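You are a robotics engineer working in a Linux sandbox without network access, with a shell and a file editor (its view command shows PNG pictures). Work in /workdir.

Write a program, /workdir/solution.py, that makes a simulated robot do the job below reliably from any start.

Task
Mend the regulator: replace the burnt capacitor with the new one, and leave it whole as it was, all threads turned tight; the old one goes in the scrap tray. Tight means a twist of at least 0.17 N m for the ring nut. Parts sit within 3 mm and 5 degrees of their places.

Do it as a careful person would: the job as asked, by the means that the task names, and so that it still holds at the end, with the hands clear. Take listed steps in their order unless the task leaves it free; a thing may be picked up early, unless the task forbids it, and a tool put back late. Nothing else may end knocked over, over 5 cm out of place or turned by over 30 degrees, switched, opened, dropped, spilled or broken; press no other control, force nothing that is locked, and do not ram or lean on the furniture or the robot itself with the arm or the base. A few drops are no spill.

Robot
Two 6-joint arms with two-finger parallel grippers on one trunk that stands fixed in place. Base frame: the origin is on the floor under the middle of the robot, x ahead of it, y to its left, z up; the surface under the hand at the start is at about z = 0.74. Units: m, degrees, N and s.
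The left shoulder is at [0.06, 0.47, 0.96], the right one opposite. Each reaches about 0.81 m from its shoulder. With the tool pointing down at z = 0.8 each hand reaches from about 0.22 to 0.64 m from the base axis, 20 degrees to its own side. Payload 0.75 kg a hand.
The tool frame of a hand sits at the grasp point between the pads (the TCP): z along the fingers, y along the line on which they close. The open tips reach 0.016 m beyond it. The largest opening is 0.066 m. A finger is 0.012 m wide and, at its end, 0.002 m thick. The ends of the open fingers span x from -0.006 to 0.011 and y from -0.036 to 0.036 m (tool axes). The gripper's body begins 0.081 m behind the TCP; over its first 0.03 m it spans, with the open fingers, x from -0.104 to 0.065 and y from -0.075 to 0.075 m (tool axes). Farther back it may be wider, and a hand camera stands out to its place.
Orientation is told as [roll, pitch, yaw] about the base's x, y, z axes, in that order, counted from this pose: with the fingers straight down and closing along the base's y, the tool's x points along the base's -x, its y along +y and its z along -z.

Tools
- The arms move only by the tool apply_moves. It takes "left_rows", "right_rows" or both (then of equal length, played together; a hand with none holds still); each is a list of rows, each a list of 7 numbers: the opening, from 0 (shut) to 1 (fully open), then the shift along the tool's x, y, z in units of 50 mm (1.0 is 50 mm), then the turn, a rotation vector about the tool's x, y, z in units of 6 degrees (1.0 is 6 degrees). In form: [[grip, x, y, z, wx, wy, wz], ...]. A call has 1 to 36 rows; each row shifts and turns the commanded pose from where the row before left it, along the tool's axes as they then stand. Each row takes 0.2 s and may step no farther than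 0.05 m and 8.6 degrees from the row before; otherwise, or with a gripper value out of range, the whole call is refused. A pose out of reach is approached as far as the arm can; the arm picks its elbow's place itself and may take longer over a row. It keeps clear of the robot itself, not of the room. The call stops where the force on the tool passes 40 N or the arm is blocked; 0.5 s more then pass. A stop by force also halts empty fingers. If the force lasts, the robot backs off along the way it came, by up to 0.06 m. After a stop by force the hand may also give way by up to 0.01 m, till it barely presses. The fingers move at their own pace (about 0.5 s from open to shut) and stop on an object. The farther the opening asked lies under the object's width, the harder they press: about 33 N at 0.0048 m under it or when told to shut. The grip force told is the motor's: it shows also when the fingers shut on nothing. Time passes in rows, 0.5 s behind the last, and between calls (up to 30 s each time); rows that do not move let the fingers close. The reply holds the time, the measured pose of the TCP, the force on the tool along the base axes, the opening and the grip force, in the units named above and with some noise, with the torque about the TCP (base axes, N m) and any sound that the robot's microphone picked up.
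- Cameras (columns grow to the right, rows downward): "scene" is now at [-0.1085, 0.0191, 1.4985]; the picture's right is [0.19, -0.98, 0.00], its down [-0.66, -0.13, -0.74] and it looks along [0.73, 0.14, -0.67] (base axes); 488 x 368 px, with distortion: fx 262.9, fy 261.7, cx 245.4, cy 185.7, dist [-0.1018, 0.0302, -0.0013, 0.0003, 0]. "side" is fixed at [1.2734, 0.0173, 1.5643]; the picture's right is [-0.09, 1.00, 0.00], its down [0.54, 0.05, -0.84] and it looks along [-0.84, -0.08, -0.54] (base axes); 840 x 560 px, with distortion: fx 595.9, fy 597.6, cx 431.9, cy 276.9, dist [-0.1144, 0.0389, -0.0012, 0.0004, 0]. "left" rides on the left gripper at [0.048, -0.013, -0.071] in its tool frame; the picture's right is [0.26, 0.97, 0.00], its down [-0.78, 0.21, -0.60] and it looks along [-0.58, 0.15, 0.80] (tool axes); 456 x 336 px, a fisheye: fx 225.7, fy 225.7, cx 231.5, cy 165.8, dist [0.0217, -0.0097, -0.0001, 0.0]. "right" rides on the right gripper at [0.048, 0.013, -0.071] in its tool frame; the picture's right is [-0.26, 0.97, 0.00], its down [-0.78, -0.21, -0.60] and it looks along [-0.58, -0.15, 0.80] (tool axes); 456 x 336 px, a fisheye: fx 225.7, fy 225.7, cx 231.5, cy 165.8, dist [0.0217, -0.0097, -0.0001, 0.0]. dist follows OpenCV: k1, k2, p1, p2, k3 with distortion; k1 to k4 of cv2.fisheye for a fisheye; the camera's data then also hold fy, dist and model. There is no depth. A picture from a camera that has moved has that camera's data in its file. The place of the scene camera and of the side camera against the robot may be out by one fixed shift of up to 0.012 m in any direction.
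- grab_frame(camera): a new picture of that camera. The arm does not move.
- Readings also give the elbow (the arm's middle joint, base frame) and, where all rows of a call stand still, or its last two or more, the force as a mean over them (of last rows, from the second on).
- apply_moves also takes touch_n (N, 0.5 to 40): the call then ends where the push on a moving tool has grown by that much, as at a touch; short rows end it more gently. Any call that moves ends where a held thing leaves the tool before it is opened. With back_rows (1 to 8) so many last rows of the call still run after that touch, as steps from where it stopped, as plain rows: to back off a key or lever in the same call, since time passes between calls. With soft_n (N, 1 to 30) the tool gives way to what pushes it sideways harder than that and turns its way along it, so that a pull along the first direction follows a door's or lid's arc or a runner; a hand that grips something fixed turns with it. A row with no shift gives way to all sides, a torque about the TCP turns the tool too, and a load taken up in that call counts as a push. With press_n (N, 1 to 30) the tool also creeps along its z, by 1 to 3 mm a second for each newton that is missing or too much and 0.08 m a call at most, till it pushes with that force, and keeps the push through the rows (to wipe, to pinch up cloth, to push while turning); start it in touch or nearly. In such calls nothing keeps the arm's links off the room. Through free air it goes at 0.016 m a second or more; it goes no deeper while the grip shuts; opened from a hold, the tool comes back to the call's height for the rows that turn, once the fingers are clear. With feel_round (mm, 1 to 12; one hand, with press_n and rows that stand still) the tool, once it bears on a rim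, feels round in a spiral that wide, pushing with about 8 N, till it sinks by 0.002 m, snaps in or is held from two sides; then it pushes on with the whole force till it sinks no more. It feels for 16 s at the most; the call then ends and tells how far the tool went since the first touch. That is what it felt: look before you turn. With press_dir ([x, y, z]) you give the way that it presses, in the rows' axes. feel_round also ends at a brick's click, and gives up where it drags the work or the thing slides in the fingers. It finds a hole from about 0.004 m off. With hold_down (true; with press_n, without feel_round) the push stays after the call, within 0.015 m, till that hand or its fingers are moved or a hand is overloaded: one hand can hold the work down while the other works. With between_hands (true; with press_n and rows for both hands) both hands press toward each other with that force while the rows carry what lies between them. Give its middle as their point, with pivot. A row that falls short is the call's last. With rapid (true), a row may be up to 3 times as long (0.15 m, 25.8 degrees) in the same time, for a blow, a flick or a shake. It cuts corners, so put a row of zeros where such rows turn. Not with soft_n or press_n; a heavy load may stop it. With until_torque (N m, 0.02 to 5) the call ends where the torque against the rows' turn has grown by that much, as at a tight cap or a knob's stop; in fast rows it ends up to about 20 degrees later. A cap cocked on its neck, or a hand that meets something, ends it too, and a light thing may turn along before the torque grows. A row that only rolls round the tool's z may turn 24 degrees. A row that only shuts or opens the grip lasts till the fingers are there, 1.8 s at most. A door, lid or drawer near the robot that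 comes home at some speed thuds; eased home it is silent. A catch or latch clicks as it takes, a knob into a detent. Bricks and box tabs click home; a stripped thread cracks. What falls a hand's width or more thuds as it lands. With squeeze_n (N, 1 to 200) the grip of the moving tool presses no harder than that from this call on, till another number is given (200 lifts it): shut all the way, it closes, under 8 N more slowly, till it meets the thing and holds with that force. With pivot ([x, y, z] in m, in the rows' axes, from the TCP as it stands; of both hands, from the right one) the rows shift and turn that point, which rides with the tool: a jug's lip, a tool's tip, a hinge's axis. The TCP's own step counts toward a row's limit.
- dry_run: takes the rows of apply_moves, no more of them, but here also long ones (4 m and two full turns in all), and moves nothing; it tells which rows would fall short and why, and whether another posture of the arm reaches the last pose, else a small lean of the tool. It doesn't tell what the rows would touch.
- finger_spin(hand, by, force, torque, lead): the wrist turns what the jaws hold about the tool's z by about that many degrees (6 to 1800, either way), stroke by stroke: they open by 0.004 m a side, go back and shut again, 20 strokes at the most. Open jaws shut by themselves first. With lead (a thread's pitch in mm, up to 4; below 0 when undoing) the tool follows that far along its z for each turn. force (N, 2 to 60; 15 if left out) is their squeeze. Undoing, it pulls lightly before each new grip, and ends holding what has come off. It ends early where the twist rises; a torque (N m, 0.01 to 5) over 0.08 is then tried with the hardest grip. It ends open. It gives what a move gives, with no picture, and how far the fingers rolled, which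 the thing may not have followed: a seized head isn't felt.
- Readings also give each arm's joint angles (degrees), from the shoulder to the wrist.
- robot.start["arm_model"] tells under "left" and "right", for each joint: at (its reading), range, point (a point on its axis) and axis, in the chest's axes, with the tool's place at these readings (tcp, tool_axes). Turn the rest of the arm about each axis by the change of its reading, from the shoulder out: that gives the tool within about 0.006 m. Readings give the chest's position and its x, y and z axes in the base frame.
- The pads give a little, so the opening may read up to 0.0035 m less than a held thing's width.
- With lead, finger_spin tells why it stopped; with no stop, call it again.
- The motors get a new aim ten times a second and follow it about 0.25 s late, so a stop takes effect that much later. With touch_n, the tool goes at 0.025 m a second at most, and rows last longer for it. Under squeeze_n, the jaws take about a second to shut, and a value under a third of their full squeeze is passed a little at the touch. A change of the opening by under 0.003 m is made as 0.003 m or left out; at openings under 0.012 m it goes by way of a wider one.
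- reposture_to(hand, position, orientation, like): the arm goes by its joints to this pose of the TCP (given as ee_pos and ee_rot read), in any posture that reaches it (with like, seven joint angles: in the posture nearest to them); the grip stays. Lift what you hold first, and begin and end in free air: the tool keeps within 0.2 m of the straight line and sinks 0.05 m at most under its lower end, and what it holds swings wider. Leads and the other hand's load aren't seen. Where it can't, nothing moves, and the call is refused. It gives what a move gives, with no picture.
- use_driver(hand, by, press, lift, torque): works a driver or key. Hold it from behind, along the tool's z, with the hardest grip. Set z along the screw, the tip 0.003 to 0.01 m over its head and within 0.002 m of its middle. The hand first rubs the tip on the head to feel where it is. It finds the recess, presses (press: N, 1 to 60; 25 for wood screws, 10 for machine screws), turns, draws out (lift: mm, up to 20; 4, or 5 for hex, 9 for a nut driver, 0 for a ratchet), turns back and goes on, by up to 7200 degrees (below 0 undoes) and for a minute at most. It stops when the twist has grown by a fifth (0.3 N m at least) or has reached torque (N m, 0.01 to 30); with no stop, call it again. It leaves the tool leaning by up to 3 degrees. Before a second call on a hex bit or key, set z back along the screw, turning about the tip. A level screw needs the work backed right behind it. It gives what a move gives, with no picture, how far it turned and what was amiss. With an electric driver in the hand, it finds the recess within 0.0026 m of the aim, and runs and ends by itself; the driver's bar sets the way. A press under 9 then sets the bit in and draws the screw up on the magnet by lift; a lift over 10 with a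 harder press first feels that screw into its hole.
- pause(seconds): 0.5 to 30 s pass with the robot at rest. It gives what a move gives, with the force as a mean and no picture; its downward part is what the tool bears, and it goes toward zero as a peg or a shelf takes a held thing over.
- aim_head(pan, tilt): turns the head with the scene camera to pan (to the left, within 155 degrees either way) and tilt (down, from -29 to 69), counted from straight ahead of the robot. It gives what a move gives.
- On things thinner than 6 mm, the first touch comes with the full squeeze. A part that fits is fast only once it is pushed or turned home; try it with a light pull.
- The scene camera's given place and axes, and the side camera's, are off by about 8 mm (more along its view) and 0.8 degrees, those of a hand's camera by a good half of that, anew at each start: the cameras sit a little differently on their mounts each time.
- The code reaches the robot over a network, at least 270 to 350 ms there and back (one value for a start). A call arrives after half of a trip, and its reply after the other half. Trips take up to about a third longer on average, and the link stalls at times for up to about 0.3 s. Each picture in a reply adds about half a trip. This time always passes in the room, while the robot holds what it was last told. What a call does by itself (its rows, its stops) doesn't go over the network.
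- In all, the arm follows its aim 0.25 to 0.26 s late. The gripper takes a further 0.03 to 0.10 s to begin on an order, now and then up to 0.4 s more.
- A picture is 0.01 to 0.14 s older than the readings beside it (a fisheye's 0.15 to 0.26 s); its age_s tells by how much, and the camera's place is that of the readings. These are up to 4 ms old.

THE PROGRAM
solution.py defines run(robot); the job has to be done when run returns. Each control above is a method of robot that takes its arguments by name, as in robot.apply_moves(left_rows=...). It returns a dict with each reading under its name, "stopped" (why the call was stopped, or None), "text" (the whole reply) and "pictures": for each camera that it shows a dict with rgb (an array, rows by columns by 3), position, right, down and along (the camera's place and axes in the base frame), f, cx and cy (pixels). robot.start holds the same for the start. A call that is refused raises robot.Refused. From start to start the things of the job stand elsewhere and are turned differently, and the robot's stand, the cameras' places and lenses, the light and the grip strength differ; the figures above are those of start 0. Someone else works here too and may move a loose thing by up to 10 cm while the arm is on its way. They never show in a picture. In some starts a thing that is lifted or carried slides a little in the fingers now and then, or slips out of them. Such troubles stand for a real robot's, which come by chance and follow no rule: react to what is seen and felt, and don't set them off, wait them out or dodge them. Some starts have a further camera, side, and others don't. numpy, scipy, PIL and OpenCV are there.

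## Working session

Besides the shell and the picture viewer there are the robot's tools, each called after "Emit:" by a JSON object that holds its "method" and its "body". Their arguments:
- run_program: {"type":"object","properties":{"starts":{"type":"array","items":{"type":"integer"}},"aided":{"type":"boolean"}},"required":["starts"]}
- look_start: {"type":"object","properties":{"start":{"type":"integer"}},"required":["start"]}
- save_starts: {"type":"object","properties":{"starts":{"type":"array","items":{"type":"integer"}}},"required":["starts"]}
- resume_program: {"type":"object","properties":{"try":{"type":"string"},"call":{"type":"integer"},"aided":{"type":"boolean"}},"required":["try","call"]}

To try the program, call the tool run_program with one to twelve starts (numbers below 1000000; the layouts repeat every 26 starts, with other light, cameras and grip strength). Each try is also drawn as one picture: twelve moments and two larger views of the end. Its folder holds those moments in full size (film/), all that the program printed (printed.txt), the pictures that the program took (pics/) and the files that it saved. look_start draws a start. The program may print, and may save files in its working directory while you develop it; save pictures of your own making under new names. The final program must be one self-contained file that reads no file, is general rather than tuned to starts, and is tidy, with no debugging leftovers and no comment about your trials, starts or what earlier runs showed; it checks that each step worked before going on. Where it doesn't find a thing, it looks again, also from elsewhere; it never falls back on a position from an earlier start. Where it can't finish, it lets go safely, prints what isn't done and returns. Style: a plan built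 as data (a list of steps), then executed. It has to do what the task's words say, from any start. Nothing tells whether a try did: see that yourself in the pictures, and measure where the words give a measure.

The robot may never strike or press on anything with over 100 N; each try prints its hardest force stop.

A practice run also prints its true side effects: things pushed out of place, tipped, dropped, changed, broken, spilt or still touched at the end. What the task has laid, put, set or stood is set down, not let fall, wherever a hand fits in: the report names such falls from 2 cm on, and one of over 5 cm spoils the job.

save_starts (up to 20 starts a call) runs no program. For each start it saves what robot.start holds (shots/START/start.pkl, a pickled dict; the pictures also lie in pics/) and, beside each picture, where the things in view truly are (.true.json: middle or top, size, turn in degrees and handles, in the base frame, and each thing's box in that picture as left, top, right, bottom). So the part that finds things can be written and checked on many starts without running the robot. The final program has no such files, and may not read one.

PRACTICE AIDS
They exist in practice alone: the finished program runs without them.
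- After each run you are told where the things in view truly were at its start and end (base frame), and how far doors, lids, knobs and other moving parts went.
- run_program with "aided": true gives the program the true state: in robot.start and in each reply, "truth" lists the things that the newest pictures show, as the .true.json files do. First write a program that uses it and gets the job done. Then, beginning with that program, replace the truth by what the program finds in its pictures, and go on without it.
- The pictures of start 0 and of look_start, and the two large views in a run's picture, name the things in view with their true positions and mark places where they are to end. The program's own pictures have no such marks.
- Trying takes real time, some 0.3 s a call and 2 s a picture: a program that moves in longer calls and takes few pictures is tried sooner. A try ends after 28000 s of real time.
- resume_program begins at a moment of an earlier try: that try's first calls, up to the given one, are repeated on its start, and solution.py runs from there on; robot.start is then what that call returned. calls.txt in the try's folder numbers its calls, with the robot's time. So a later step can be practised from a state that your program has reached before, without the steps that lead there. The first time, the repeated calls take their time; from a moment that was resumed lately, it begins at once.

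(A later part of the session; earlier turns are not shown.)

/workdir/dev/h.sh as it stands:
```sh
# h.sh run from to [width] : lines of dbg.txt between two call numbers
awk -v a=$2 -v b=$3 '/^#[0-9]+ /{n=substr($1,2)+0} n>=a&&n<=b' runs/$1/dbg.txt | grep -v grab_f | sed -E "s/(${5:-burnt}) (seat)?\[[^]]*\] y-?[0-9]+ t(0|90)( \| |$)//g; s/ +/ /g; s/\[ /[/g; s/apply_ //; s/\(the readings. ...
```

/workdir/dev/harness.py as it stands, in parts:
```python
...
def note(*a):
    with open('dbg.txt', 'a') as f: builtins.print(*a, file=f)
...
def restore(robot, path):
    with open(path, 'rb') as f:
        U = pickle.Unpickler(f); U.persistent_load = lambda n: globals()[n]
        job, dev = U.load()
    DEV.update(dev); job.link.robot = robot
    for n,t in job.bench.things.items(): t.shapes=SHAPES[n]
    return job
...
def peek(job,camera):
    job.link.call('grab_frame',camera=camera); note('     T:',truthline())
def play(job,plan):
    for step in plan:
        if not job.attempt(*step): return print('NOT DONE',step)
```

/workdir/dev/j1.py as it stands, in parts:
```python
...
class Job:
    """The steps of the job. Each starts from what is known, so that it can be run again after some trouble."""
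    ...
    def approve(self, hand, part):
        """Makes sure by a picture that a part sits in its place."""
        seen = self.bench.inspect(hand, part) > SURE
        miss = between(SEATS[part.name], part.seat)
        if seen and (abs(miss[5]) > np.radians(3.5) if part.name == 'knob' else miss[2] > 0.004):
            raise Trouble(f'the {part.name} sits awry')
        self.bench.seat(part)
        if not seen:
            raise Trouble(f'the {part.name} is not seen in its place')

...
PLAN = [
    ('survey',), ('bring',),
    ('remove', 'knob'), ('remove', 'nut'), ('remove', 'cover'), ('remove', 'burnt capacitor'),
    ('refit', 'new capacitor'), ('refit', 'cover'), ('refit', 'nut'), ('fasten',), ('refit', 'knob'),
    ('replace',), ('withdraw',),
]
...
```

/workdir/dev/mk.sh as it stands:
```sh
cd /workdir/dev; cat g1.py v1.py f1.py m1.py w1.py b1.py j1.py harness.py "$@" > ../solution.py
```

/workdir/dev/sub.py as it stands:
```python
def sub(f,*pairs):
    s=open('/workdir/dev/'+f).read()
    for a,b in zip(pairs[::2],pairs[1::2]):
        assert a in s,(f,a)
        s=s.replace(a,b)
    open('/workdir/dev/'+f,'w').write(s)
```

```bash
cd /workdir; for s in 0 1 2 3 4 6; do echo "--- $s"; grep -n -A14 "INJECTED" runs/053_start$s/dbg.txt | grep -v grab_f | sed -E "s/ +/ /g; s/\[ /[/g; s/apply_ //; s/\(the readings.*//" | cut -c1-170 | grep -v "^[0-9]*-.*grip " | head -13; done
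```

```text
--- 0
375:INJECTED swing
376-#277 t=525.0 L10 [309.6 -0.9 783.7][-0.6 28.9 91.5] F[-3.3 4. 11.3] T[-7 13 -11] w34.7 g33 
377-#278 t=527.6 L9 [309.6 -0.7 783.2][-1.1 28.9 91.3] F[-2.2 0.5 9.9] T[-45 -28 15] w34.7 g33 
378-#279 t=530.6 L11 [309.1 0.8 781.1][-0.9 28.9 91.2] F[1.8 -2.2 21.4] T[-27 6 -11] w34.7 g33 
379-#280 t=534.3 L14 [309.4 2.7 779.3][-0.3 28.2 91.4] F[-0.9 1.5 26. ] T[-49 4 -11] w34.7 g33 ['heard: snap']
381- T: cover [300 -295 740] y-90 t0 | new c seat[1 -1 -1] y1 t4 | nut [294 -195 740] y-57 t0 | knob [293 -142 740] y-91 t0 | burnt [426 -38 768] y114 t90 | regul [307 -2
382-#282 t=536.6 L5 [308.7 3.2 779.3][-0. 28. 91.7] F[0.5 -1.3 -2.2] T[-40 -24 18] w34.7 g33 
383-#283 t=537.8 L1 [308.9 4.1 779. ][-0.2 27.8 91.4] F[4.1 -5.8 -3.7] T[10 4 -10] w48.8 g0 
384-#284 t=540.2 L8 [308.8 4. 825.4][-0.2 28. 91.1] F[-0.8 -0.8 -9.1] T[-25 -22 17] w48.8 g0 
385-== checkpoint 284 refitnew 
386-===== refit ('cover',)
387-#285 t=544.0 R15 [293.7 -301.6 839.4][-0.3 -0.5 -90.6] F[1.2 1. 5. ] T[-11 30 -9] w65.8 g0 
389- T: cover [300 -295 740] y-90 t0 | new c seat[0 0 0] y0 t1 | nut [294 -195 740] y-57 t0 | knob [293 -142 740] y-91 t0 | burnt [426 -38 768] y114 t90 | regul [306 -24 
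--- 1
359:INJECTED swing
360-#261 t=484.3 R10 [315.1 -19.9 781.9][0.6 30.4 -90.6] F[-2. -3.1 10.6] T[-7 19 20] w34.8 g33 
361-#262 t=487.0 R9 [314.8 -20.2 781.7][0.6 30.1 -90.6] F[-1.7 -0.7 10.7] T[37 -20 -15] w34.8 g33 
362-#263 t=489.8 R10 [314.7 -21. 780.4][0.1 30.1 -91.1] F[1.7 4.1 18.6] T[43 -49 -6] w34.8 g33 
363-#264 t=492.8 R11 [313.6 -22.3 777.3][0. 29.5 -91. ] F[1.7 5.1 24.7] T[52 -34 -2] w34.8 g33 ['heard: snap']
365- T: cover [299 -295 740] y-90 t0 | new c seat[0 0 -1] y0 t3 | nut [299 -196 740] y-56 t0 | knob [297 -142 740] y-91 t0 | burnt [431 -241 768] y-2 t90 | regul [315 -31
366-#266 t=495.0 R5 [313.1 -23.7 777.7][0. 29.1 -90.7] F[2.7 3.9 -4.3] T[19 21 -13] w34.8 g33 
367-#267 t=496.2 R1 [312.8 -23.3 778. ][0.7 29.2 -89.3] F[3.4 5.6 -2.2] T[-1 -9 6] w48.8 g0 
368-#268 t=498.7 R8 [313.7 -21.9 822.8][0.4 29.1 -89.7] F[-0.9 -0.1 -7.7] T[19 -14 -21] w48.8 g0 
369-== checkpoint 268 refitnew 
370-===== refit ('cover',)
371-#269 t=502.5 R15 [297.2 -297.1 845. ][0.8 1. -90.2] F[7.5 4.7 -4.9] T[24 -16 -6] w65.8 g0 
373- T: cover [299 -295 740] y-90 t0 | new c seat[0 -1 0] y0 t1 | nut [299 -196 740] y-56 t0 | knob [297 -142 740] y-91 t0 | burnt [431 -241 768] y-2 t90 | regul [315 -32
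--- 2
357:INJECTED swing
358-#255 t=485.7 L10 [316.8 7.3 779.8][0.4 38.7 88.4] F[-1.8 3.1 8.1] T[-27 25 -12] w34.8 g33 
359-#256 t=488.3 L9 [316.7 6.4 777.9][0.5 38.5 88.4] F[-0.7 0. 14. ] T[-18 -13 -9] w34.8 g33 
360-#257 t=490.7 L7 [316.3 7.3 776.1][0.7 38.4 88.4] F[3.9 -6.3 15.6] T[-27 7 -14] w34.8 g33 ['heard: snap']
362- T: cover [302 -295 740] y-90 t0 | new c seat[0 -1 -1] y180 t3 | nut [303 -194 740] y-55 t0 | knob [302 -138 740] y-90 t0 | burnt [477 -92 768] y-38 t90 | regul [319 
363-#259 t=492.8 L4 [316.1 7.6 776.3][0.4 38. 88. ] F[-0.1 -1. -0.5] T[-2 -8 33] w34.8 g32 
364-#260 t=494.2 L1 [315.6 8. 776.1][0.3 38. 87.5] F[0.3 0.4 -1.3] T[2 -15 20] w48.8 g0 
365-#261 t=496.7 L8 [314.9 8.8 820.8][0.1 37.8 87.2] F[3.3 -6.1 -6.8] T[2 -24 1] w48.8 g0 
366-== checkpoint 261 refitnew 
367-===== refit ('cover',)
368-#262 t=500.6 R15 [293.9 -300.4 841.1][-0.4 -0.4 -90. ] F[0.4 -0.4 3.3] T[11 -11 1] w65.8 g0 
370- T: cover [302 -295 740] y-90 t0 | new c seat[0 0 0] y180 t1 | nut [303 -194 740] y-55 t0 | knob [302 -138 740] y-90 t0 | burnt [477 -92 768] y-38 t90 | regul [318 -2
371- look right cover True {'cover': 0.88} eps [-0.3 -0.1 1.2 -0.1 0. -0. ] rel [0.8 -2.3 1. -0.2 -0.2 -0.5] err [-5.5 -4.2 0.2]
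--- 3
365:INJECTED swing
366-#267 t=511.3 R9 [316.7 -14.1 783.3][0.8 32.2 -89.9] F[-1.6 -1.3 11.3] T[12 -11 5] w34.8 g33 
367-#268 t=514.0 R9 [316.3 -14.1 782. ][0.8 31.9 -89.9] F[2.5 4.4 11.1] T[9 11 20] w34.8 g34 
368-#269 t=516.5 R8 [315.6 -15.2 779.2][0.5 31.8 -90. ] F[-0.3 -0.9 17.3] T[45 25 -4] w34.8 g33 ['heard: snap']
370- T: cover [305 -297 740] y-89 t0 | new c seat[-1 -1 -1] y0 t1 | nut [299 -197 740] y-57 t0 | knob [299 -145 740] y-90 t0 | burnt [477 -137 768] y-7 t90 | regul [317 -
371-#271 t=518.9 R4 [315.6 -15.6 779.2][0.5 31.6 -90. ] F[0.3 2.6 -0.9] T[25 2 -21] w34.8 g33 
372-#272 t=520.2 R1 [315.6 -16.1 779.2][0.7 31.4 -89.5] F[0.9 2.4 -1.3] T[8 -10 -18] w48.8 g0 
373-#273 t=522.7 R8 [316.3 -14.8 825.8][0.7 31.7 -89.1] F[2.8 6. -7.1] T[-2 -8 4] w48.8 g0 
374-== checkpoint 273 refitnew 
375-===== refit ('cover',)
376-#274 t=526.6 R15 [294.6 -297.1 848.8][0.5 1.1 -90.1] F[7.3 6.3 -5.9] T[28 -19 -7] w65.8 g0 
378- T: cover [305 -297 740] y-89 t0 | new c seat[0 0 -1] y0 t1 | nut [299 -197 740] y-57 t0 | knob [299 -145 740] y-90 t0 | burnt [477 -137 768] y-7 t90 | regul [316 -28
379- look right cover True {'cover': 0.84} eps [-1. -0.5 0.5 0. 0.1 -0. ] rel [5.7 -5.5 1.4 0.3 -0.7 -1.1] err [-3.2 -0.7 -0.4]
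--- 4
367:INJECTED swing
368-#269 t=519.6 R10 [314. -20.1 781.8][0.6 40.3 -91.7] F[1.8 1. 9.9] T[10 4 27] w34.7 g33 
369-#270 t=522.2 R9 [313.8 -20.5 781.6][1.1 40.1 -90.4] F[0.3 0.9 16.7] T[-14 -51 -10] w34.7 g33 
370-#271 t=525.3 R11 [312.9 -21.5 780.3][-0.1 39.9 -92. ] F[0.1 -0.2 19.9] T[32 -30 1] w34.7 g33 
371-#272 t=528.5 R12 [312.6 -22.2 779.7][-0.2 39.9 -92.7] F[-5. -5.8 30.9] T[35 -26 -26] w34.7 g33 
372-#273 t=532.5 R16 [312.5 -21.8 779.7][0.4 39.8 -92. ] F[2.6 3.2 34.1] T[44 16 28] w34.7 g33 
374- T: cover [291 -301 740] y-90 t0 | new c seat[-1 0 3] y1 t8 | nut [291 -201 740] y-59 t0 | knob [293 -147 740] y-91 t0 | burnt [446 -127 768] y-155 t90 | regul [308 -
375-#275 t=537.6 R19 [308.4 -24.7 805.6][2.2 38.9 -89. ] F[3.5 5.6 -9.5] T[-3 -22 -30] w34.7 g34 
377- T: cover [291 -301 740] y-90 t0 | new c seat[-3 -1 29] y2 t11 | nut [291 -201 740] y-59 t0 | knob [293 -147 740] y-91 t0 | burnt [446 -127 768] y-155 t90 | regul [30
379- look right regulator True {'board': 0.78, 'regul': 0.64, 'knob': 0.55} eps [0.3 1.4 -0.6 0.2 -0.1 0. ] rel [-3.7 2.2 0.2 -0.1 0.2 -0.2] err [4.3 5.7 0.8]
380-!!!! refit new capacitor: the new capacitor does not go home
381-== checkpoint 276 trouble
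--
--- 6
365:INJECTED swing
366-#267 t=496.0 L10 [307.3 1.2 781.9][-0.5 42.1 91.8] F[-1.5 2.8 10.2] T[17 -26 13] w34.7 g33 
367-#268 t=498.4 L8 [307.2 1.2 781.4][-0.8 42. 91.8] F[1.6 -2.6 14.6] T[-14 9 -31] w34.7 g33 
368-#269 t=501.2 L10 [306.8 2.4 780.3][-0.6 41.5 92. ] F[-1.8 -0.9 17.9] T[-13 -18 13] w34.7 g32 
369-#270 t=504.3 L11 [306.1 3.3 779.7][-0.8 41.5 91.8] F[0.6 -3.9 26.1] T[-24 -18 -8] w34.7 g33 
370-#271 t=507.9 L14 [306. 3.6 777.8][-0.8 41.4 92.1] F[-3.2 1.5 35. ] T[-62 13 -13] w34.7 g32 ['heard: snap']
372- T: cover [296 -297 740] y-90 t0 | new c seat[0 0 -1] y0 t4 | nut [296 -194 740] y-58 t0 | knob [292 -144 740] y-90 t0 | burnt [534 -33 768] y-123 t90 | regul [306 -3
373-#273 t=510.4 L6 [305.1 5. 777.8][-0.9 41. 91.6] F[3.9 -6.3 -2.8] T[-25 32 -9] w34.7 g33 
374-#274 t=511.7 L1 [305. 7.6 775.7][-2. 40.6 90.6] F[3.8 -4.8 -1. ] T[5 -2 -12] w48.6 g0 
375-#275 t=514.1 L8 [305.5 7.5 820.6][-1.7 40.6 91. ] F[3.9 -6. -8.5] T[3 -15 24] w48.6 g0 
376-== checkpoint 275 refitnew 
377-===== refit ('cover',)
378-#276 t=518.0 R15 [291.9 -301.4 838.4][-0.4 -0.2 -89.9] F[1.8 0.6 4.8] T[-15 29 -7] w65.8 g0 
```

```bash
cd /workdir; sh dev/h.sh 053_start4 268 330 190
```

```text
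#268 t=516.8 R4 [311.8 -21.4 787.6][0. 39.9 -91.1] F[-4.9 -6.8 1.6] T[-10 -23 -31] w34.7 g33 
INJECTED swing
#269 t=519.6 R10 [314. -20.1 781.8][0.6 40.3 -91.7] F[1.8 1. 9.9] T[10 4 27] w34.7 g33 
#270 t=522.2 R9 [313.8 -20.5 781.6][1.1 40.1 -90.4] F[0.3 0.9 16.7] T[-14 -51 -10] w34.7 g33 
#271 t=525.3 R11 [312.9 -21.5 780.3][-0.1 39.9 -92. ] F[0.1 -0.2 19.9] T[32 -30 1] w34.7 g33 
#272 t=528.5 R12 [312.6 -22.2 779.7][-0.2 39.9 -92.7] F[-5. -5.8 30.9] T[35 -26 -26] w34.7 g33 
#273 t=532.5 R16 [312.5 -21.8 779.7][0.4 39.8 -92. ] F[2.6 3.2 34.1] T[44 16 28] w34.7 g33 
 T: cover [291 -301 740] y-90 t0 | new c seat[-1 0 3] y1 t8 | nut [291 -201 740] y-59 t0 | knob [293 -147 740] y-91 t0 | regul [308 -33 740] y-93 t0
#275 t=537.6 R19 [308.4 -24.7 805.6][2.2 38.9 -89. ] F[3.5 5.6 -9.5] T[-3 -22 -30] w34.7 g34 
 T: cover [291 -301 740] y-90 t0 | new c seat[-3 -1 29] y2 t11 | nut [291 -201 740] y-59 t0 | knob [293 -147 740] y-91 t0 | regul [305 -38 740] y-92 t0
 grip new capacitor 0.28 moved [0. 0. 0. 0. 0. 0.] seat [-10.3 -0. 32.1]
 look right regulator True {'board': 0.78, 'regul': 0.64, 'knob': 0.55} eps [0.3 1.4 -0.6 0.2 -0.1 0. ] rel [-3.7 2.2 0.2 -0.1 0.2 -0.2] err [4.3 5.7 0.8]
!!!! refit new capacitor: the new capacitor does not go home
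== checkpoint 276 trouble
#277 t=540.7 R7 [307.4 -23. 834.7][1.8 39. -88.9] F[0.3 2.5 -8.2] T[5 -29 -27] w34.7 g33 
#278 t=542.3 R4 [307.4 -21.5 830.3][-0.1 39.8 -91.5] F[0.6 1.4 3.5] T[-5 -7 3] w34.7 g33 
 T: cover [291 -301 740] y-90 t0 | new c seat[-4 -2 54] y0 t12 | nut [291 -201 740] y-59 t0 | knob [293 -147 740] y-91 t0 | regul [305 -38 740] y-92 t0
 grip new capacitor 0.7 moved [1. -0.1 -2.5 -0. 0.1 0. ] seat [-9.3 -0.1 29.6]
 look right regulator True {'board': 0.73, 'regul': 0.69, 'knob': 0.63} eps [0.2 0.1 -0.6 -0.1 -0.1 -0.1] rel [-0.1 -0.1 -0.2 0. -0.3 0.2] err [4.2 4. 0.5]
#280 t=545.0 R5 [308.5 -25.3 793.8][-0.4 39.7 -91.6] F[1.9 2.2 3.7] T[4 22 32] w34.7 g33 
 T: cover [291 -301 740] y-90 t0 | new c seat[-2 -1 18] y0 t12 | nut [291 -201 740] y-59 t0 | knob [293 -147 740] y-91 t0 | regul [305 -38 740] y-92 t0
 grip new capacitor 0.38 moved [0.2 0.1 -0.3 0. 0. 0. ] seat [-9.1 -0. 29.2]
 look right regulator True {'board': 0.81, 'regul': 0.68, 'knob': 0.44} eps [0.1 -0.5 -0.2 -0. -0.1 -0. ] rel [0.1 0.2 0.4 0. 0.1 -0.2] err [4.1 3.6 0.7]
#282 t=548.0 R7 [310.3 -27. 783.8][0.1 39.6 -91.6] F[-4.6 -7.1 5.5] T[13 25 28] w34.7 g33 
#283 t=549.6 R4 [311. -25.1 784.8][0.7 39.8 -90.8] F[-6.9 -8.9 4.8] T[-8 -22 -28] w34.7 g33 
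#284 t=551.2 R4 [309.4 -25.6 783.7][-0.4 39.6 -91.7] F[-2.2 -2.7 3.3] T[-10 -25 -30] w34.7 g34 
#285 t=554.0 R10 [310.7 -23.7 778.8][0.1 40.3 -91.5] F[-3.7 -3.9 10.6] T[12 -23 -14] w34.7 g33 
#286 t=556.6 R9 [310.7 -23.8 778.8][0.2 40.3 -91.6] F[0.9 0.1 18.4] T[1 -27 -2] w34.7 g33 
#287 t=559.7 R11 [310.1 -24.7 778.8][0.4 39.9 -91.6] F[-2.7 -1.6 21.5] T[41 -2 -16] w34.7 g33 
#288 t=564.2 R18 [309. -27.9 806. ][1.5 39.3 -90.2] F[6.2 6.5 -9.4] T[-2 -23 -31] w34.7 g34 
 T: cover [291 -301 740] y-90 t0 | new c seat[1 0 29] y1 t13 | nut [291 -201 740] y-59 t0 | knob [293 -147 740] y-91 t0 | regul [305 -37 740] y-92 t0
 grip new capacitor 0.66 moved [0.4 0.1 -1.4 -0. 0.1 0. ] seat [-8.7 0.1 27.8]
 look right regulator True {'board': 0.76, 'regul': 0.69, 'knob': 0.56} eps [0.2 -0.3 -0.5 -0. -0.1 0. ] rel [0.5 0.3 -0.4 0. -0. -0.3] err [4. 3.2 1. ]
!!!! refit new capacitor: the new capacitor does not go home
== checkpoint 289 trouble
#290 t=567.3 R7 [308.1 -28.4 834.5][1.3 39.3 -90.3] F[3.1 3.2 -7.2] T[6 29 12] w34.7 g33 
#291 t=569.0 R4 [310.1 -20.1 825.4][-0. 39.6 -91.1] F[-6.3 -8.6 3.3] T[-6 -23 -33] w34.7 g33 
 T: cover [291 -301 740] y-90 t0 | new c seat[-7 0 50] y0 t13 | nut [291 -201 740] y-59 t0 | knob [293 -147 740] y-91 t0 | regul [305 -37 740] y-92 t0
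 grip new capacitor 0.69 moved [0. 0. 0.4 0. -0. -0. ] seat [-8.7 0.1 28.3]
 look right regulator True {'board': 0.71, 'regul': 0.68, 'knob': 0.61} eps [-0.1 -0.3 -0.6 0. -0. -0. ] rel [0.5 -0.5 -0.2 -0.1 -0. 0.2] err [4.1 3.5 0.8]
#293 t=571.6 R5 [308.5 -21.7 792.3][-0.3 39.7 -91.5] F[2.4 1.4 4.3] T[7 19 35] w34.7 g33 
 T: cover [291 -301 740] y-90 t0 | new c seat[-5 -1 17] y0 t13 | nut [291 -201 740] y-59 t0 | knob [293 -147 740] y-91 t0 | regul [305 -37 740] y-92 t0
 grip new capacitor 0.41 moved [0.1 0.1 -0.1 0. 0. 0. ] seat [-8.6 0.2 28.2]
 look right regulator True {'board': 0.79, 'regul': 0.64, 'knob': 0.52} eps [0.2 -0.1 -0.2 0.1 -0.1 -0. ] rel [-0.3 0.6 0.4 0.1 0.1 -0.2] err [3.9 3.5 1.1]
#295 t=574.6 R7 [309.3 -20.7 783.8][0.3 39.8 -90.8] F[-3.9 -6.3 5. ] T[-4 -3 10] w34.7 g33 
#296 t=576.3 R4 [309.8 -21. 783.3][0.4 39.8 -90.6] F[-1.2 -1.3 4.9] T[-11 -22 -8] w34.7 g33 
#297 t=577.9 R4 [308.5 -23.1 781.8][-0.2 39.1 -91. ] F[0. 1.4 -5.1] T[-4 -20 -26] w34.7 g32 
#298 t=579.5 R4 [309.4 -21.1 783.8][-0.1 40. -91.4] F[5.9 8.5 -5.6] T[-3 -8 5] w34.7 g32 
#299 t=582.4 R10 [310.8 -19. 778.6][0.4 40.2 -90.6] F[-2.7 -2. 7.6] T[7 -35 -29] w34.7 g33 
#300 t=585.2 R10 [310.7 -19.6 778.4][0.3 40.3 -91.1] F[1.1 1.3 18.2] T[35 -13 16] w34.7 g33 
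#301 t=588.2 R11 [310.5 -19.9 778.1][0.4 40.3 -91.3] F[2. 1.1 23.4] T[25 -1 21] w34.7 g33 
#302 t=592.6 R18 [310. -22.5 805.7][1.4 39.3 -90.1] F[3.8 5.2 -8.7] T[-5 -26 -33] w34.7 g33 
 T: cover [291 -301 740] y-90 t0 | new c seat[-3 1 30] y0 t13 | nut [291 -201 740] y-59 t0 | knob [293 -147 740] y-91 t0 | regul [305 -36 740] y-91 t0
 grip new capacitor 0.42 moved [1.3 -0.1 -6. 0. 0. -0. ] seat [-7.3 0.1 22.1]
 look right regulator True {'board': 0.77, 'regul': 0.68, 'knob': 0.53} eps [0.1 -0.7 -0.2 0. -0.1 -0. ] rel [1.9 -0.1 -0.1 0. -0. -0.4] err [4. 3.8 0.4]
!!!! refit new capacitor: the new capacitor does not go home
== checkpoint 303 trouble
#304 t=595.6 R7 [308.8 -23.2 835.1][1.5 39.5 -89.8] F[-0.2 1.2 -8.1] T[5 -26 -33] w34.7 g33 
#305 t=603.7 R36 [427.9 -210.8 856.7][1.3 -50.5 88.6] F[-10.3 -2.8 3.6] T[-16 -15 -25] w34.7 g33 
#306 t=605.5 R5 [427.7 -212.6 781.1][1.1 -50.5 89.1] F[-7.8 -2.9 5.7] T[23 14 30] w34.7 g33 
 T: cover [291 -301 740] y-90 t0 | new c [421 -202 756] y86 t77 | nut [291 -201 740] y-59 t0 | knob [293 -147 740] y-91 t0 | regul [305 -36 740] y-91 t0
 grip new capacitor 0.63 moved [-1.6 -0. 6.5 -0. -0. 0. ] seat [-8.9 0.1 28.6]
 look right board True {'board': 0.49, 'tray': 0.42, 'regul': 0.57, 'nut': 0.76, 'knob': 0.78} eps [0.4 1.8 1.7 0.3 0.1 -0. ] rel [-2.5 0.4 2.1 -0.3 0.2 0.1] err [2.5 6.1 0.7]
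#308 t=608.1 R4 [430.4 -216.6 771.3][-0.1 -50.8 90. ] F[-4.2 -1.4 5.3] T[24 15 26] w34.7 g33 
#309 t=609.8 R4 [429.9 -220.1 769.7][0.1 -50.2 90.2] F[2. 0.3 -3.4] T[36 17 8] w34.7 g33 
#310 t=612.0 R7 [433.5 -218.2 765.3][0.1 -51.2 89.5] F[-10.1 -4.2 16.8] T[-20 -3 2] w34.7 g33 
#311 t=613.4 R2 [434.2 -217.7 765.5][-0.5 -50.9 90. ] F[-1.1 0. -1.8] T[41 26 12] w34.7 g33 
#312 t=614.6 R1 [436.3 -218.2 765.8][-1.5 -50.9 90.6] F[2.3 0.4 -2.9] T[22 16 26] w48.7 g0 
#313 t=616.8 R7 [437.5 -219.9 796.4][-2. -50.7 90.9] F[9.3 3.2 -9.2] T[-22 -12 -26] w48.7 g0 
#314 t=619.3 R7 [432.4 -256.3 806.3][0.3 -54.9 89.4] F[9.7 1.4 -9.1] T[-27 -9 -31] w65.7 g0 
 T: cover [291 -301 740] y-90 t0 | new c [429 -205 740] y88 t90 | nut [291 -201 740] y-59 t0 | knob [293 -147 740] y-91 t0 | regul [305 -36 740] y-91 t0
 search new capacitor [435. -201.5 740. ][0. 0. 89.] 0.82 lying 1.9s
 look right new capacitor True {'board': 0.45, 'tray': 0.79, 'regul': 0.53, 'cover': 0.61, 'nut': 0.77, 'knob': 0.77, 'new c': 0.46} eps [0.4 1. 1.4 0.3 0.1 -0.1] rel [0.1 1.2 5.2 -0. -0.1 -
#316 t=624.5 R7 [431.8 -218.2 780.8][0.6 -54.9 89.4] F[-8.1 -2.8 6.7] T[22 10 27] w65.7 g0 
 T: cover [291 -301 740] y-90 t0 | new c [429 -205 740] y88 t90 | nut [291 -201 740] y-59 t0 | knob [293 -147 740] y-91 t0 | regul [305 -36 740] y-91 t0
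 search new capacitor [435.2 -199.4 740. ][0. 0. 89.5] 0.71 lying 4.6s
 look right new capacitor True {'board': 0.6, 'tray': 0.75, 'regul': 0.6, 'nut': 0.6, 'knob': 0.79, 'new c': 0.43} eps [0.6 0.5 1.4 0.2 0.1 -0. ] rel [0.2 -0.3 0.5 -0.3 0.1 0. ] err [5. 19.5
#318 t=632.1 R5 [434.9 -217.8 760.5][0.3 -55. 89.4] F[-8. -1.4 5.4] T[-1 1 12] w53.9 g0 
#319 t=633.8 R4 [433. -218.2 761.3][-0.3 -55. 90.3] F[9.4 2.7 -10.1] T[16 8 25] w53.9 g0 
#320 t=635.2 R1 [432.6 -218.4 761.3][-0.2 -54.9 90.3] F[4.3 0.6 -3.2] T[20 1 -6] w35.0 g33 
#321 t=637.4 R7 [436. -217.5 783.6][-1.7 -55.2 91.5] F[9.1 3.4 -10. ] T[-28 -10 -26] w35.0 g32 
#322 t=645.5 R36 [317.7 -43. 861.7][10.8 34.3 -71. ] F[-5.6 -8.4 2.4] T[-4 34 16] w35.0 g33 
#323 t=647.7 R7 [307.5 -25.4 825.3][0.1 34.2 -90.4] F[1.7 1.7 5. ] T[-15 24 24] w35.0 g33 
 T: cover [291 -301 740] y-90 t0 | new c seat[3 -1 45] y0 t1 | nut [291 -201 740] y-59 t0 | knob [293 -147 740] y-91 t0 | regul [305 -36 740] y-91 t0
 grip new capacitor 0.75 moved [0.2 0. -0. 0. -0. 0. ] seat [-8.6 -0.1 33.9]
 look right regulator True {'board': 0.7, 'regul': 0.66, 'nut': 0.64, 'knob': 0.63} eps [0. -0.4 -0.7 -0.1 -0.1 -0. ] rel [1.4 0.4 -2.2 0.3 -0.2 0.1] err [3. 3.1 0.3]
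#325 t=650.1 R4 [307.9 -23.5 798.2][0. 34.9 -90.8] F[0.7 -1.8 3.8] T[-9 27 28] w35.0 g33 
 T: cover [291 -301 740] y-90 t0 | new c seat[-1 0 20] y-1 t1 | nut [291 -201 740] y-59 t0 | knob [293 -147 740] y-91 t0 | regul [305 -36 740] y-91 t0
 grip new capacitor 0.68 moved [-0. -0. 0. -0. -0. 0.] seat [-8.6 -0.1 34. ]
 look right regulator True {'board': 0.72, 'regul': 0.68, 'knob': 0.6} eps [-0.1 -0.5 -0.4 0. -0.2 -0.1] rel [0. -0.2 0.3 0.1 0.1 -0.1] err [3. 3.1 0.3]
#327 t=653.2 R7 [307.2 -23.4 788.5][0.1 35.1 -90.4] F[-5.3 -6.8 4.9] T[-9 16 22] w35.0 g32 
#328 t=654.8 R4 [309.3 -22.3 789.3][0.6 35.3 -90.3] F[-1.3 -2.9 3. ] T[-5 22 26] w35.0 g34 
#329 t=656.4 R4 [309.3 -22.6 789.3][0.6 35.3 -90.4] F[5.9 8.8 -4.3] T[-11 -18 1] w35.0 g33 
#330 t=658.0 R4 [307.2 -24.7 787.8][-0.1 34.7 -90.3] F[4.5 4.5 -5.9] T[5 9 -5] w35.0 g33 
```

```bash
cd /workdir; for s in 0 1 2 3 4 6; do echo "--- $s"; awk '/===== refit \(.knob/{p=1} /===== replace/{p=0} p' runs/053_start$s/dbg.txt | grep -E "inspect|T:|!!!!|snap|INJ" | sed -E "s/.*(knob [^|]*)\|.*/\1/; s/ +/ /g" | cut -c1-150; done; ls runs/053_start1/ck*
```

```text
--- 0
knob [ 293 -142 740] y-91 t0 
knob [ 293 -142 740] y-91 t0 
knob seat[-3 5 51] y5 t0 
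knob seat[ 0 3 26] y0 t0 
INJECTED swing
#492 apply_ t=912.5 R11 [309.6 -57.3 810.4][ -0.1 5.8 -92.5] F[ 4.5 6.9 28.7] T[-2 12 -6] w29.0 g33 ['heard: snap']
knob seat[0 0 0] y-1 t0 
knob seat[ 0 -1 0] y-2 t0 
 inspect knob 0.64 [ 0.4 -0.1 -1.1 -0. -0.1 -1.8]
--- 1
knob [ 297 -142 740] y-91 t0 
knob [ 297 -142 740] y-91 t0 
knob seat[ 0 1 50] y4 t1 
knob seat[ 1 1 24] y-1 t0 
INJECTED swing
#470 apply_ t=858.1 R10 [306.3 -70.8 809.6][ -0.9 15.3 -120.2] F[-1.5 -1. 22.4] T[-25 -17 7] w29.0 g33 ['heard: snap']
knob seat[0 0 0] y-26 t1 
knob seat[0 0 0] y-26 t0 
 inspect knob 0.82 [ 0. 0. -0.2 -0.1 -0.1 -25.9]
!!!! refit knob: the knob sits awry
knob seat[0 0 0] y-26 t0 
knob seat[0 0 0] y-26 t0 
knob seat[0 0 0] y-26 t0 
knob seat[0 0 0] y-8 t0 
 inspect knob 0.79 [ 0.2 0. -0.2 -0. -0.1 -8.2]
!!!! refit knob: the knob sits awry
knob seat[0 0 0] y-8 t0 
knob seat[0 0 0] y-8 t0 
knob seat[0 0 0] y-8 t0 
knob seat[0 0 0] y0 t0 
 inspect knob 0.75 [ 0.2 -0.1 -0.3 -0.1 -0.1 -1.4]
--- 2
knob [ 302 -138 740] y-90 t0 
knob [ 302 -138 740] y-90 t0 
knob seat[ 0 0 53] y1 t0 
knob seat[ 2 1 21] y-1 t1 
INJECTED swing
#453 apply_ t=850.5 R9 [313.3 -65.1 808.5][ -0.2 20.7 -95. ] F[ 2.1 3.6 23.2] T[-10 -6 12] w28.9 g33 ['heard: snap']
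knob seat[ 0 1 -1] y-1 t2 
knob seat[0 0 0] y-1 t0 
 inspect knob 0.86 [ 0.2 -0.1 -1.1 0. 0. -0.9]
--- 3
knob [ 299 -145 740] y-90 t0 
knob [ 299 -145 740] y-90 t0 
knob seat[ 7 4 48] y6 t1 
knob seat[ 3 0 23] y0 t0 
INJECTED swing
#489 apply_ t=925.0 R10 [313.6 -53.9 811.1][ 0.3 15.3 -81.6] F[ 1.7 1.4 23.5] T[12 31 -5] w28.9 g33 ['heard: snap']
knob seat[-1 0 0] y13 t0 
knob seat[0 0 0] y14 t0 
 inspect knob 0.82 [ 0.3 -0.2 -0.3 -0. -0.1 12.9]
!!!! refit knob: the knob sits awry
knob seat[0 0 0] y14 t0 
knob seat[0 0 0] y14 t0 
knob seat[0 0 0] y14 t0 
knob seat[0 0 0] y3 t0 
 inspect knob 0.8 [ 0.1 -0.2 -0.4 -0.1 -0.1 2.1]
--- 4
knob [ 293 -147 740] y-91 t0 
knob [ 293 -147 740] y-91 t0 
knob seat[ 2 -2 50] y2 t1 
knob seat[ 1 1 23] y-1 t0 
INJECTED swing
#541 apply_ t=1049.3 R10 [296.1 -72.9 811.3][ -0.1 9.1 -99.5] F[-0.2 -0.1 26.3] T[ 26 -23 4] w28.8 g33 ['heard: snap']
knob seat[-1 0 0] y0 t0 
knob seat[-1 0 0] y0 t0 
 inspect knob 0.74 [-0.2 -0.1 0.7 -0. -0.1 0. ]
--- 6
knob [ 292 -144 740] y-90 t0 
knob [ 292 -144 740] y-90 t0 
knob seat[ 1 0 52] y1 t0 
knob seat[ 0 2 22] y-1 t0 
INJECTED swing
knob seat[-2 0 7] y-1 t8 
knob seat[-3 2 38] y-1 t7 
!!!! refit knob: the knob does not go home
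knob seat[ 0 -1 52] y-3 t7 
knob seat[ 3 0 25] y-4 t6 
#488 apply_ t=908.6 R9 [303.5 -67.6 807.2][ -0.1 23.4 -94.2] F[ 6.1 6.4 30.1] T[20 16 -8] w29.0 g33 ['heard: snap']
knob seat[0 0 0] y-3 t0 
 inspect knob 0.86 [ 0.4 -0.2 -1.8 0. 0. -2.8]
runs/053_start1/ck_006_survey.pkl
runs/053_start1/ck_022_bring.pkl
runs/053_start1/ck_042_removeknob.pkl
runs/053_start1/ck_193_removenut.pkl
runs/053_start1/ck_214_removecove.pkl
runs/053_start1/ck_239_removeburn.pkl
runs/053_start1/ck_268_refitnew .pkl
runs/053_start1/ck_296_refitcove.pkl
runs/053_start1/ck_321_refitnut.pkl
runs/053_start1/ck_441_fasten.pkl
runs/053_start1/ck_475_trouble.pkl
runs/053_start1/ck_494_trouble.pkl
runs/053_start1/ck_515_refitknob.pkl
runs/053_start1/ck_542_replace.pkl
runs/053_start1/ck_544_withdraw.pkl
```

```bash
cd /workdir/dev; cat > /tmp/e.py <<'EOF'
from sub import sub
sub('j1.py',"np.radians(3.5) if part.name","np.radians(3) if part.name")
EOF
PYTHONPATH=. python3 /tmp/e.py
cat > x9.py <<'EOF'
def run(robot):
    job=restore(robot,'/workdir/runs/053_start1/ck_239_removeburn.pkl')
    todo={'new capacitor','knob'}
    press=Job.press
    def prs(self,hand,part,where):
        r=press(self,hand,part,where)
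        if part.name in todo:
            todo.discard(part.name); self.snapped.discard(part); note('INJECTED false miss'); return False
        return r
    Job.press=prs
    play(job,PLAN[6:])
    peek(job,'scene')
EOF
sh mk.sh x9.py; sed -n 237,241p ../runs/053_start1/calls.txt | cut -c1-200
```

```text
237 436.1 s apply_moves
238 437.3 s apply_moves
239 439.6 s apply_moves
240 441.7 s apply_moves
241 447.2 s apply_moves
```

Emit:
{"method": "resume_program", "body": {"try": "053_start1", "call": 239, "aided": true}}

```text
start 1: the program ran to its end; ended at 1250 s after 433 calls; force stops 6, the hardest at 40 N; side effects: regulator base was pushed out of place; regulator cover is still touched; speed knob is still touched; picture: runs/054_start1/film.png
truly, at the start (base frame, m): regulator cover middle [0.442, 0.015, 0.79], turned -90.0 degrees; new capacitor middle [0.427, -0.125, 0.781], turned -90.0 degrees; ring nut middle [0.442, -0.015, 0.81], turned -90.0 degrees; speed knob middle [0.442, -0.015, 0.825], turned -90.0 degrees; scrap tray top [0.442, -0.22, 0.768], turned -90.0 degrees; scrap tray middle [0.442, -0.22, 0.776], turned -90.0 degrees; regulator base middle [0.442, 0.015, 0.795], turned -90.0 degrees; brown job board middle [0.527, 0.015, 0.755], turned -90.0 degrees
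truly, at the end (base frame, m): regulator cover middle [0.315, -0.032, 0.766], turned -95.0 degrees; new capacitor middle [0.316, -0.01, 0.761], turned -95.0 degrees; speed knob middle [0.312, -0.062, 0.801], turned -93.0 degrees; burnt capacitor middle [0.431, -0.241, 0.777], turned -44.0 degrees; scrap tray top [0.442, -0.22, 0.768], turned -90.0 degrees; regulator base middle [0.314, -0.032, 0.771], turned -95.0 degrees; scrap tray middle [0.442, -0.22, 0.776], turned -90.0 degrees; brown job board middle [0.527, 0.015, 0.755], turned -90.0 degrees; folded blue shorts middle [0.408, -0.35, 0.498], turned -89.0 degrees
#262 refit new capacitor: the new capacitor has not come free
#485 refit knob: the knob has not come free
#507 refit knob: the knob has not come free
#526 refit knob: the knob has not come free
#546 refit knob: the knob has not come free
#566 refit knob: the knob has not come free
#586 refit knob: the knob has not come free
#607 refit knob: the knob has not come free
#630 refit knob: the knob has not come free
#650 refit knob: the knob has not come free
#671 refit knob: the knob has not come free
#671 NOT DONE ('refit', 'knob')
```

```bash
cd /workdir; sh dev/h.sh 054_start1 254 300 200 | cut -c1-220
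```

```text
 T: cover [299 -295 740] y-90 t0 | new c seat[-1 1 20] y1 t0 | nut [299 -196 740] y-56 t0 | knob [297 -142 740] y-91 t0 | regul [315 -29 740] y-91 t0
 grip new capacitor 0.7 moved [0.4 0. 0. 0.1 -0. -0. ] seat [-8.4 0.1 33.5]
 look right regulator True {'board': 0.61, 'regul': 0.64, 'knob': 0.59} eps [0. -0.3 -0.8 -0. -0.2 -0. ] rel [-0.4 -0.1 0.1 0.2 -0. -0.1] err [-1.5 -2.3 0.1]
#255 t=472.8 R7 [314.2 -21.8 788.5][0.4 34.5 -90.8] F[-2. -1.9 3.2] T[4 -15 -24] w34.8 g33 
#256 t=474.4 R4 [313.3 -20.8 788.5][-0. 35. -90.9] F[-0.5 1.7 3.4] T[-9 -28 -8] w34.8 g33 
#257 t=477.2 R10 [315.4 -21.4 781.7][0.3 35.3 -91. ] F[-0.1 -0.9 9.6] T[-4 5 19] w34.8 g33 
#258 t=479.8 R9 [314.1 -20.8 779.7][0. 34.7 -91.2] F[-1.4 -2.6 10.8] T[22 8 -2] w34.8 g33 
#259 t=482.5 R9 [312.9 -22.1 776.6][-0.2 34.9 -91.1] F[2.7 2.7 17.8] T[34 3 10] w34.8 g34 ['heard: snap']
INJECTED false miss
#260 t=486.9 R18 [310.6 -25.9 801.8][-0.3 34. -90.5] F[2.3 3. -9.4] T[8 -13 -21] w34.8 g32 
 T: cover [299 -295 740] y-90 t0 | new c seat[-1 0 -1] y0 t1 | nut [299 -196 740] y-56 t0 | knob [297 -142 740] y-91 t0 | regul [312 -34 765] y-90 t0
 grip new capacitor 0.48 moved [0.1 -0.1 -0.1 0. -0. -0. ] seat [-8.3 0. 33.4]
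 look right regulator False {'board': 0.58, 'knob': 0.63} eps [0. 0.1 -0.4 0. -0. -0. ] rel [-0.4 -0. 0.3 -0.2 0.1 0. ] err [1.6 2.7 -0.9]
#262 t=491.2 R10 [313.4 -21.8 777.5][-0.1 34.9 -91.4] F[-5.6 -8.2 7.3] T[-4 11 19] w34.8 g33 
!!!! refit new capacitor: the new capacitor has not come free
== checkpoint 262 trouble
#263 t=492.2 R1 [313.5 -21.7 777.5][-0.1 34.8 -91.4] F[-2.3 -3.3 -1.3] T[10 -24 -24] w34.8 g33 
#264 t=493.3 R1 [312.8 -20.2 778.3][-0.1 35.4 -91.1] F[-0.5 0.1 -1.3] T[-1 -22 -18] w48.8 g0 
#265 t=495.5 R7 [314.1 -19.3 811.4][0.4 35.8 -90.6] F[8.4 11.3 -7.7] T[-9 -3 8] w48.8 g0 
#266 t=500.3 L20 [315.5 26.9 806.6][0.1 47.5 88.9] F[-5. 7.7 5.8] T[-4 9 -20] w66.0 g0 
 T: cover [299 -295 740] y-90 t0 | new c seat[0 0 -1] y0 t0 | nut [299 -196 740] y-56 t0 | knob [297 -142 740] y-91 t0 | regul [315 -28 740] y-90 t0
 look left regulator True {'board': 0.53, 'regul': 0.52} eps [0.7 -0.2 0.3 0. 0.1 -0. ] rel [0.7 -0. 0.3 -0.3 -0.1 -0. ] err [-1.4 -2.5 -0.9]
#268 t=503.8 L4 [317.7 25.9 783. ][-0.5 48.2 89.1] F[-4.1 5.8 5.5] T[-11 9 -21] w0.0 g25 
#269 t=506.1 L6 [315. 26. 769.5][-0. 48.1 89.2] F[-5. 6.6 6.4] T[24 -18 8] w0.0 g25 
#270 t=508.9 L10 [313.4 24.4 765.5][0.7 48.2 89.6] F[0. 0.4 17. ] T[-3 -6 0] w0.0 g26 
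#271 t=510.7 R5 [312.2 -42.4 839.1][0.1 34.9 -90.6] F[7.3 9.3 -8.5] T[5 -14 -23] w65.8 g0 
 T: cover [299 -295 740] y-90 t0 | new c seat[0 0 -1] y0 t0 | nut [299 -196 740] y-56 t0 | knob [297 -142 740] y-91 t0 | regul [315 -28 740] y-90 t0
 look right regulator True {'board': 0.78, 'regul': 0.55, 'nut': 0.82, 'knob': 0.65} eps [-0. 0.4 -0.3 -0.2 -0.1 -0. ] rel [0. -0.7 -0. 0.1 -0.2 -0.8] err [-0.9 -2.2 -0.1]
#273 t=515.0 R5 [312.2 -23.6 796. ][-0.8 34.5 -90.9] F[-5.7 -7.3 4.9] T[-5 15 25] w65.8 g0 
 T: cover [299 -295 740] y-90 t0 | new c seat[0 0 -1] y0 t0 | nut [299 -196 740] y-56 t0 | knob [297 -142 740] y-91 t0 | regul [315 -28 740] y-90 t0
 look right regulator True {'board': 0.78, 'regul': 0.63, 'knob': 0.63} eps [0. 0. -0.3 0. -0.2 -0. ] rel [0.3 0.3 0.1 0.2 0.2 -0.2] err [-0.9 -2.3 0. ]
#275 t=517.8 R5 [314.3 -20.1 778.8][0.3 34.9 -89.8] F[-3.9 -5.7 4.7] T[-9 15 26] w53.7 g0 
#276 t=519.6 R1 [314.5 -19.6 778.9][0.3 34.9 -89.8] F[-4.4 -7.6 5.5] T[3 28 7] w34.8 g33 
#277 t=524.0 R18 [315.4 -19.5 809.6][0.4 35.1 -89.6] F[2.3 4. -8.5] T[8 -12 -22] w34.8 g33 ['heard: pop']
 T: cover [299 -295 740] y-90 t0 | new c seat[-1 1 30] y0 t0 | nut [299 -196 740] y-56 t0 | knob [297 -142 740] y-91 t0 | regul [315 -29 740] y-90 t0
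 grip new capacitor 0.75 moved [-0.1 0.1 0.6 0.1 -0. 0. ] seat [-9.7 0. 34. ]
 look right regulator True {'board': 0.66, 'regul': 0.59, 'knob': 0.68} eps [-0. -0. -0.5 -0. -0.1 0. ] rel [-0.9 0.2 -0.4 -0.1 -0.1 0.2] err [-1.2 -2.3 -0.1]
#279 t=526.9 L6 [313.6 26.5 788.6][0.1 47.1 89. ] F[7.3 -8. -9.7] T[-20 20 -8] w0.0 g25 
#280 t=532.7 L21 [296.5 380.9 980.7][-1. 0.1 45. ] F[0.2 -0.5 -7.5] T[-20 -25 1] w66.0 g0 
#281 t=534.4 R4 [314. -21.2 831. ][0.2 35.1 -90. ] F[9.6 10.6 -7.1] T[1 -4 3] w34.8 g34 
 T: cover [299 -295 740] y-90 t0 | new c seat[0 -1 52] y0 t0 | nut [299 -196 740] y-56 t0 | knob [297 -142 740] y-91 t0 | regul [315 -30 740] y-90 t0
 grip new capacitor 0.78 moved [-0.7 0. 0.7 0.1 -0. -0. ] seat [-10.4 0.1 34.7]
 look right regulator True {'board': 0.56, 'regul': 0.58, 'nut': 0.86, 'knob': 0.66} eps [-0.2 -0.1 -0.4 0.1 0. -0. ] rel [0.1 -0.1 -0.1 -0.1 0.1 0.1] err [-1.3 -1.4 -0.2]
#283 t=537.1 R5 [313.8 -21.9 799.9][0.2 35.1 -90.2] F[0.9 0.3 3.7] T[-5 14 27] w34.8 g33 
 T: cover [299 -295 740] y-90 t0 | new c seat[0 0 21] y0 t0 | nut [299 -196 740] y-56 t0 | knob [297 -142 740] y-91 t0 | regul [315 -30 740] y-90 t0
 grip new capacitor 0.78 moved [0.2 -0. -0.2 -0. -0. 0. ] seat [-10.1 0. 34.6]
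 look right regulator True {'board': 0.59, 'regul': 0.66, 'knob': 0.64} eps [0. -0. -0.3 0.1 -0.2 0. ] rel [-0.3 0.2 0.2 0.2 0. -0.3] err [-1.2 -1.5 0.1]
#285 t=540.1 R7 [313.4 -22.4 789.5][0.5 34.8 -89.7] F[-1.8 -3.4 4.5] T[-4 12 22] w34.8 g32 
#286 t=543.0 R10 [315.3 -20. 783.4][0.7 35.4 -89.9] F[-4.7 -4. 8.9] T[14 -3 -8] w34.8 g33 
#287 t=545.6 R9 [314.4 -20.7 781.5][0.5 35. -89.8] F[2.6 3.4 11.2] T[9 -17 1] w34.8 g33 
#288 t=548.2 R9 [313.9 -21.6 778.9][0.5 34.8 -89.7] F[2.9 5. 14.4] T[16 2 11] w34.8 g33 ['heard: snap']
#289 t=549.6 R3 [313.7 -21.6 779.3][0.8 34.7 -89.1] F[2.8 2.7 1.3] T[-4 3 11] w34.8 g33 
#290 t=550.8 R1 [313.6 -21.8 779.2][0.8 34.7 -89. ] F[1.7 3.3 -0.3] T[5 -4 -17] w48.8 g0 
#291 t=553.3 R8 [313.5 -22. 824.5][1. 34.8 -88.6] F[1.7 3.6 -8.5] T[10 -14 -19] w48.8 g0 
== checkpoint 291 refitnew 
===== refit ('cover',)
#292 t=557.4 R15 [295.4 -296.7 844.5][0.2 0.8 -90.8] F[9.2 6.3 -4.1] T[4 12 -8] w65.8 g0 
 T: cover [299 -295 740] y-90 t0 | new c seat[0 -1 -1] y0 t0 | nut [299 -196 740] y-56 t0 | knob [297 -142 740] y-91 t0 | regul [316 -30 740] y-89 t0
 look right cover True {'board': 0.8, 'tray': 0.62, 'cover': 0.89} eps [-0.2 -0.2 0.9 -0.1 0. -0. ] rel [2. -1. 1.4 0. -0.3 -0.6] err [-1. -2.9 -0.1]
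#294 t=559.9 R5 [298.9 -299.1 795.6][-0.1 -0.1 -90.5] F[0.9 0.9 6.1] T[-10 23 -7] w65.8 g0 
 T: cover [299 -295 740] y-90 t0 | new c seat[0 -1 -1] y0 t0 | nut [299 -196 740] y-56 t0 | knob [297 -142 740] y-91 t0 | regul [316 -30 740] y-89 t0
 look right cover True {'board': 0.68, 'tray': 0.6, 'cover': 0.89} eps [-0.1 -0.5 0.9 -0.1 -0.1 -0. ] rel [0.5 0.2 0. 0.1 -0.1 -0.1] err [-1.2 -2.9 -0.1]
#296 t=562.1 R4 [298.9 -299.2 792.9][0.2 -0.2 -90.2] F[3.7 1.1 5.3] T[-8 26 -6] w65.8 g0 
#297 t=564.2 R6 [298.8 -298.3 771.5][0.2 -0.1 -90.1] F[1.4 0.5 4.7] T[-17 19 8] w65.8 g0 
#298 t=565.8 R4 [297.2 -298.3 770.4][-0.2 0.1 -89.4] F[3. 3.4 2.9] T[-16 17 10] w65.8 g0 
#299 t=567.4 R4 [298.2 -298.1 772.3][0.1 0.3 -90.1] F[5.1 3.8 -7.3] T[-8 16 -3] w65.8 g0 
#300 t=569.1 R1 [299.1 -298. 772.7][0.3 0.5 -90.2] F[4.4 4.3 -0.1] T[-1 -14 10] w56.8 g33 
```

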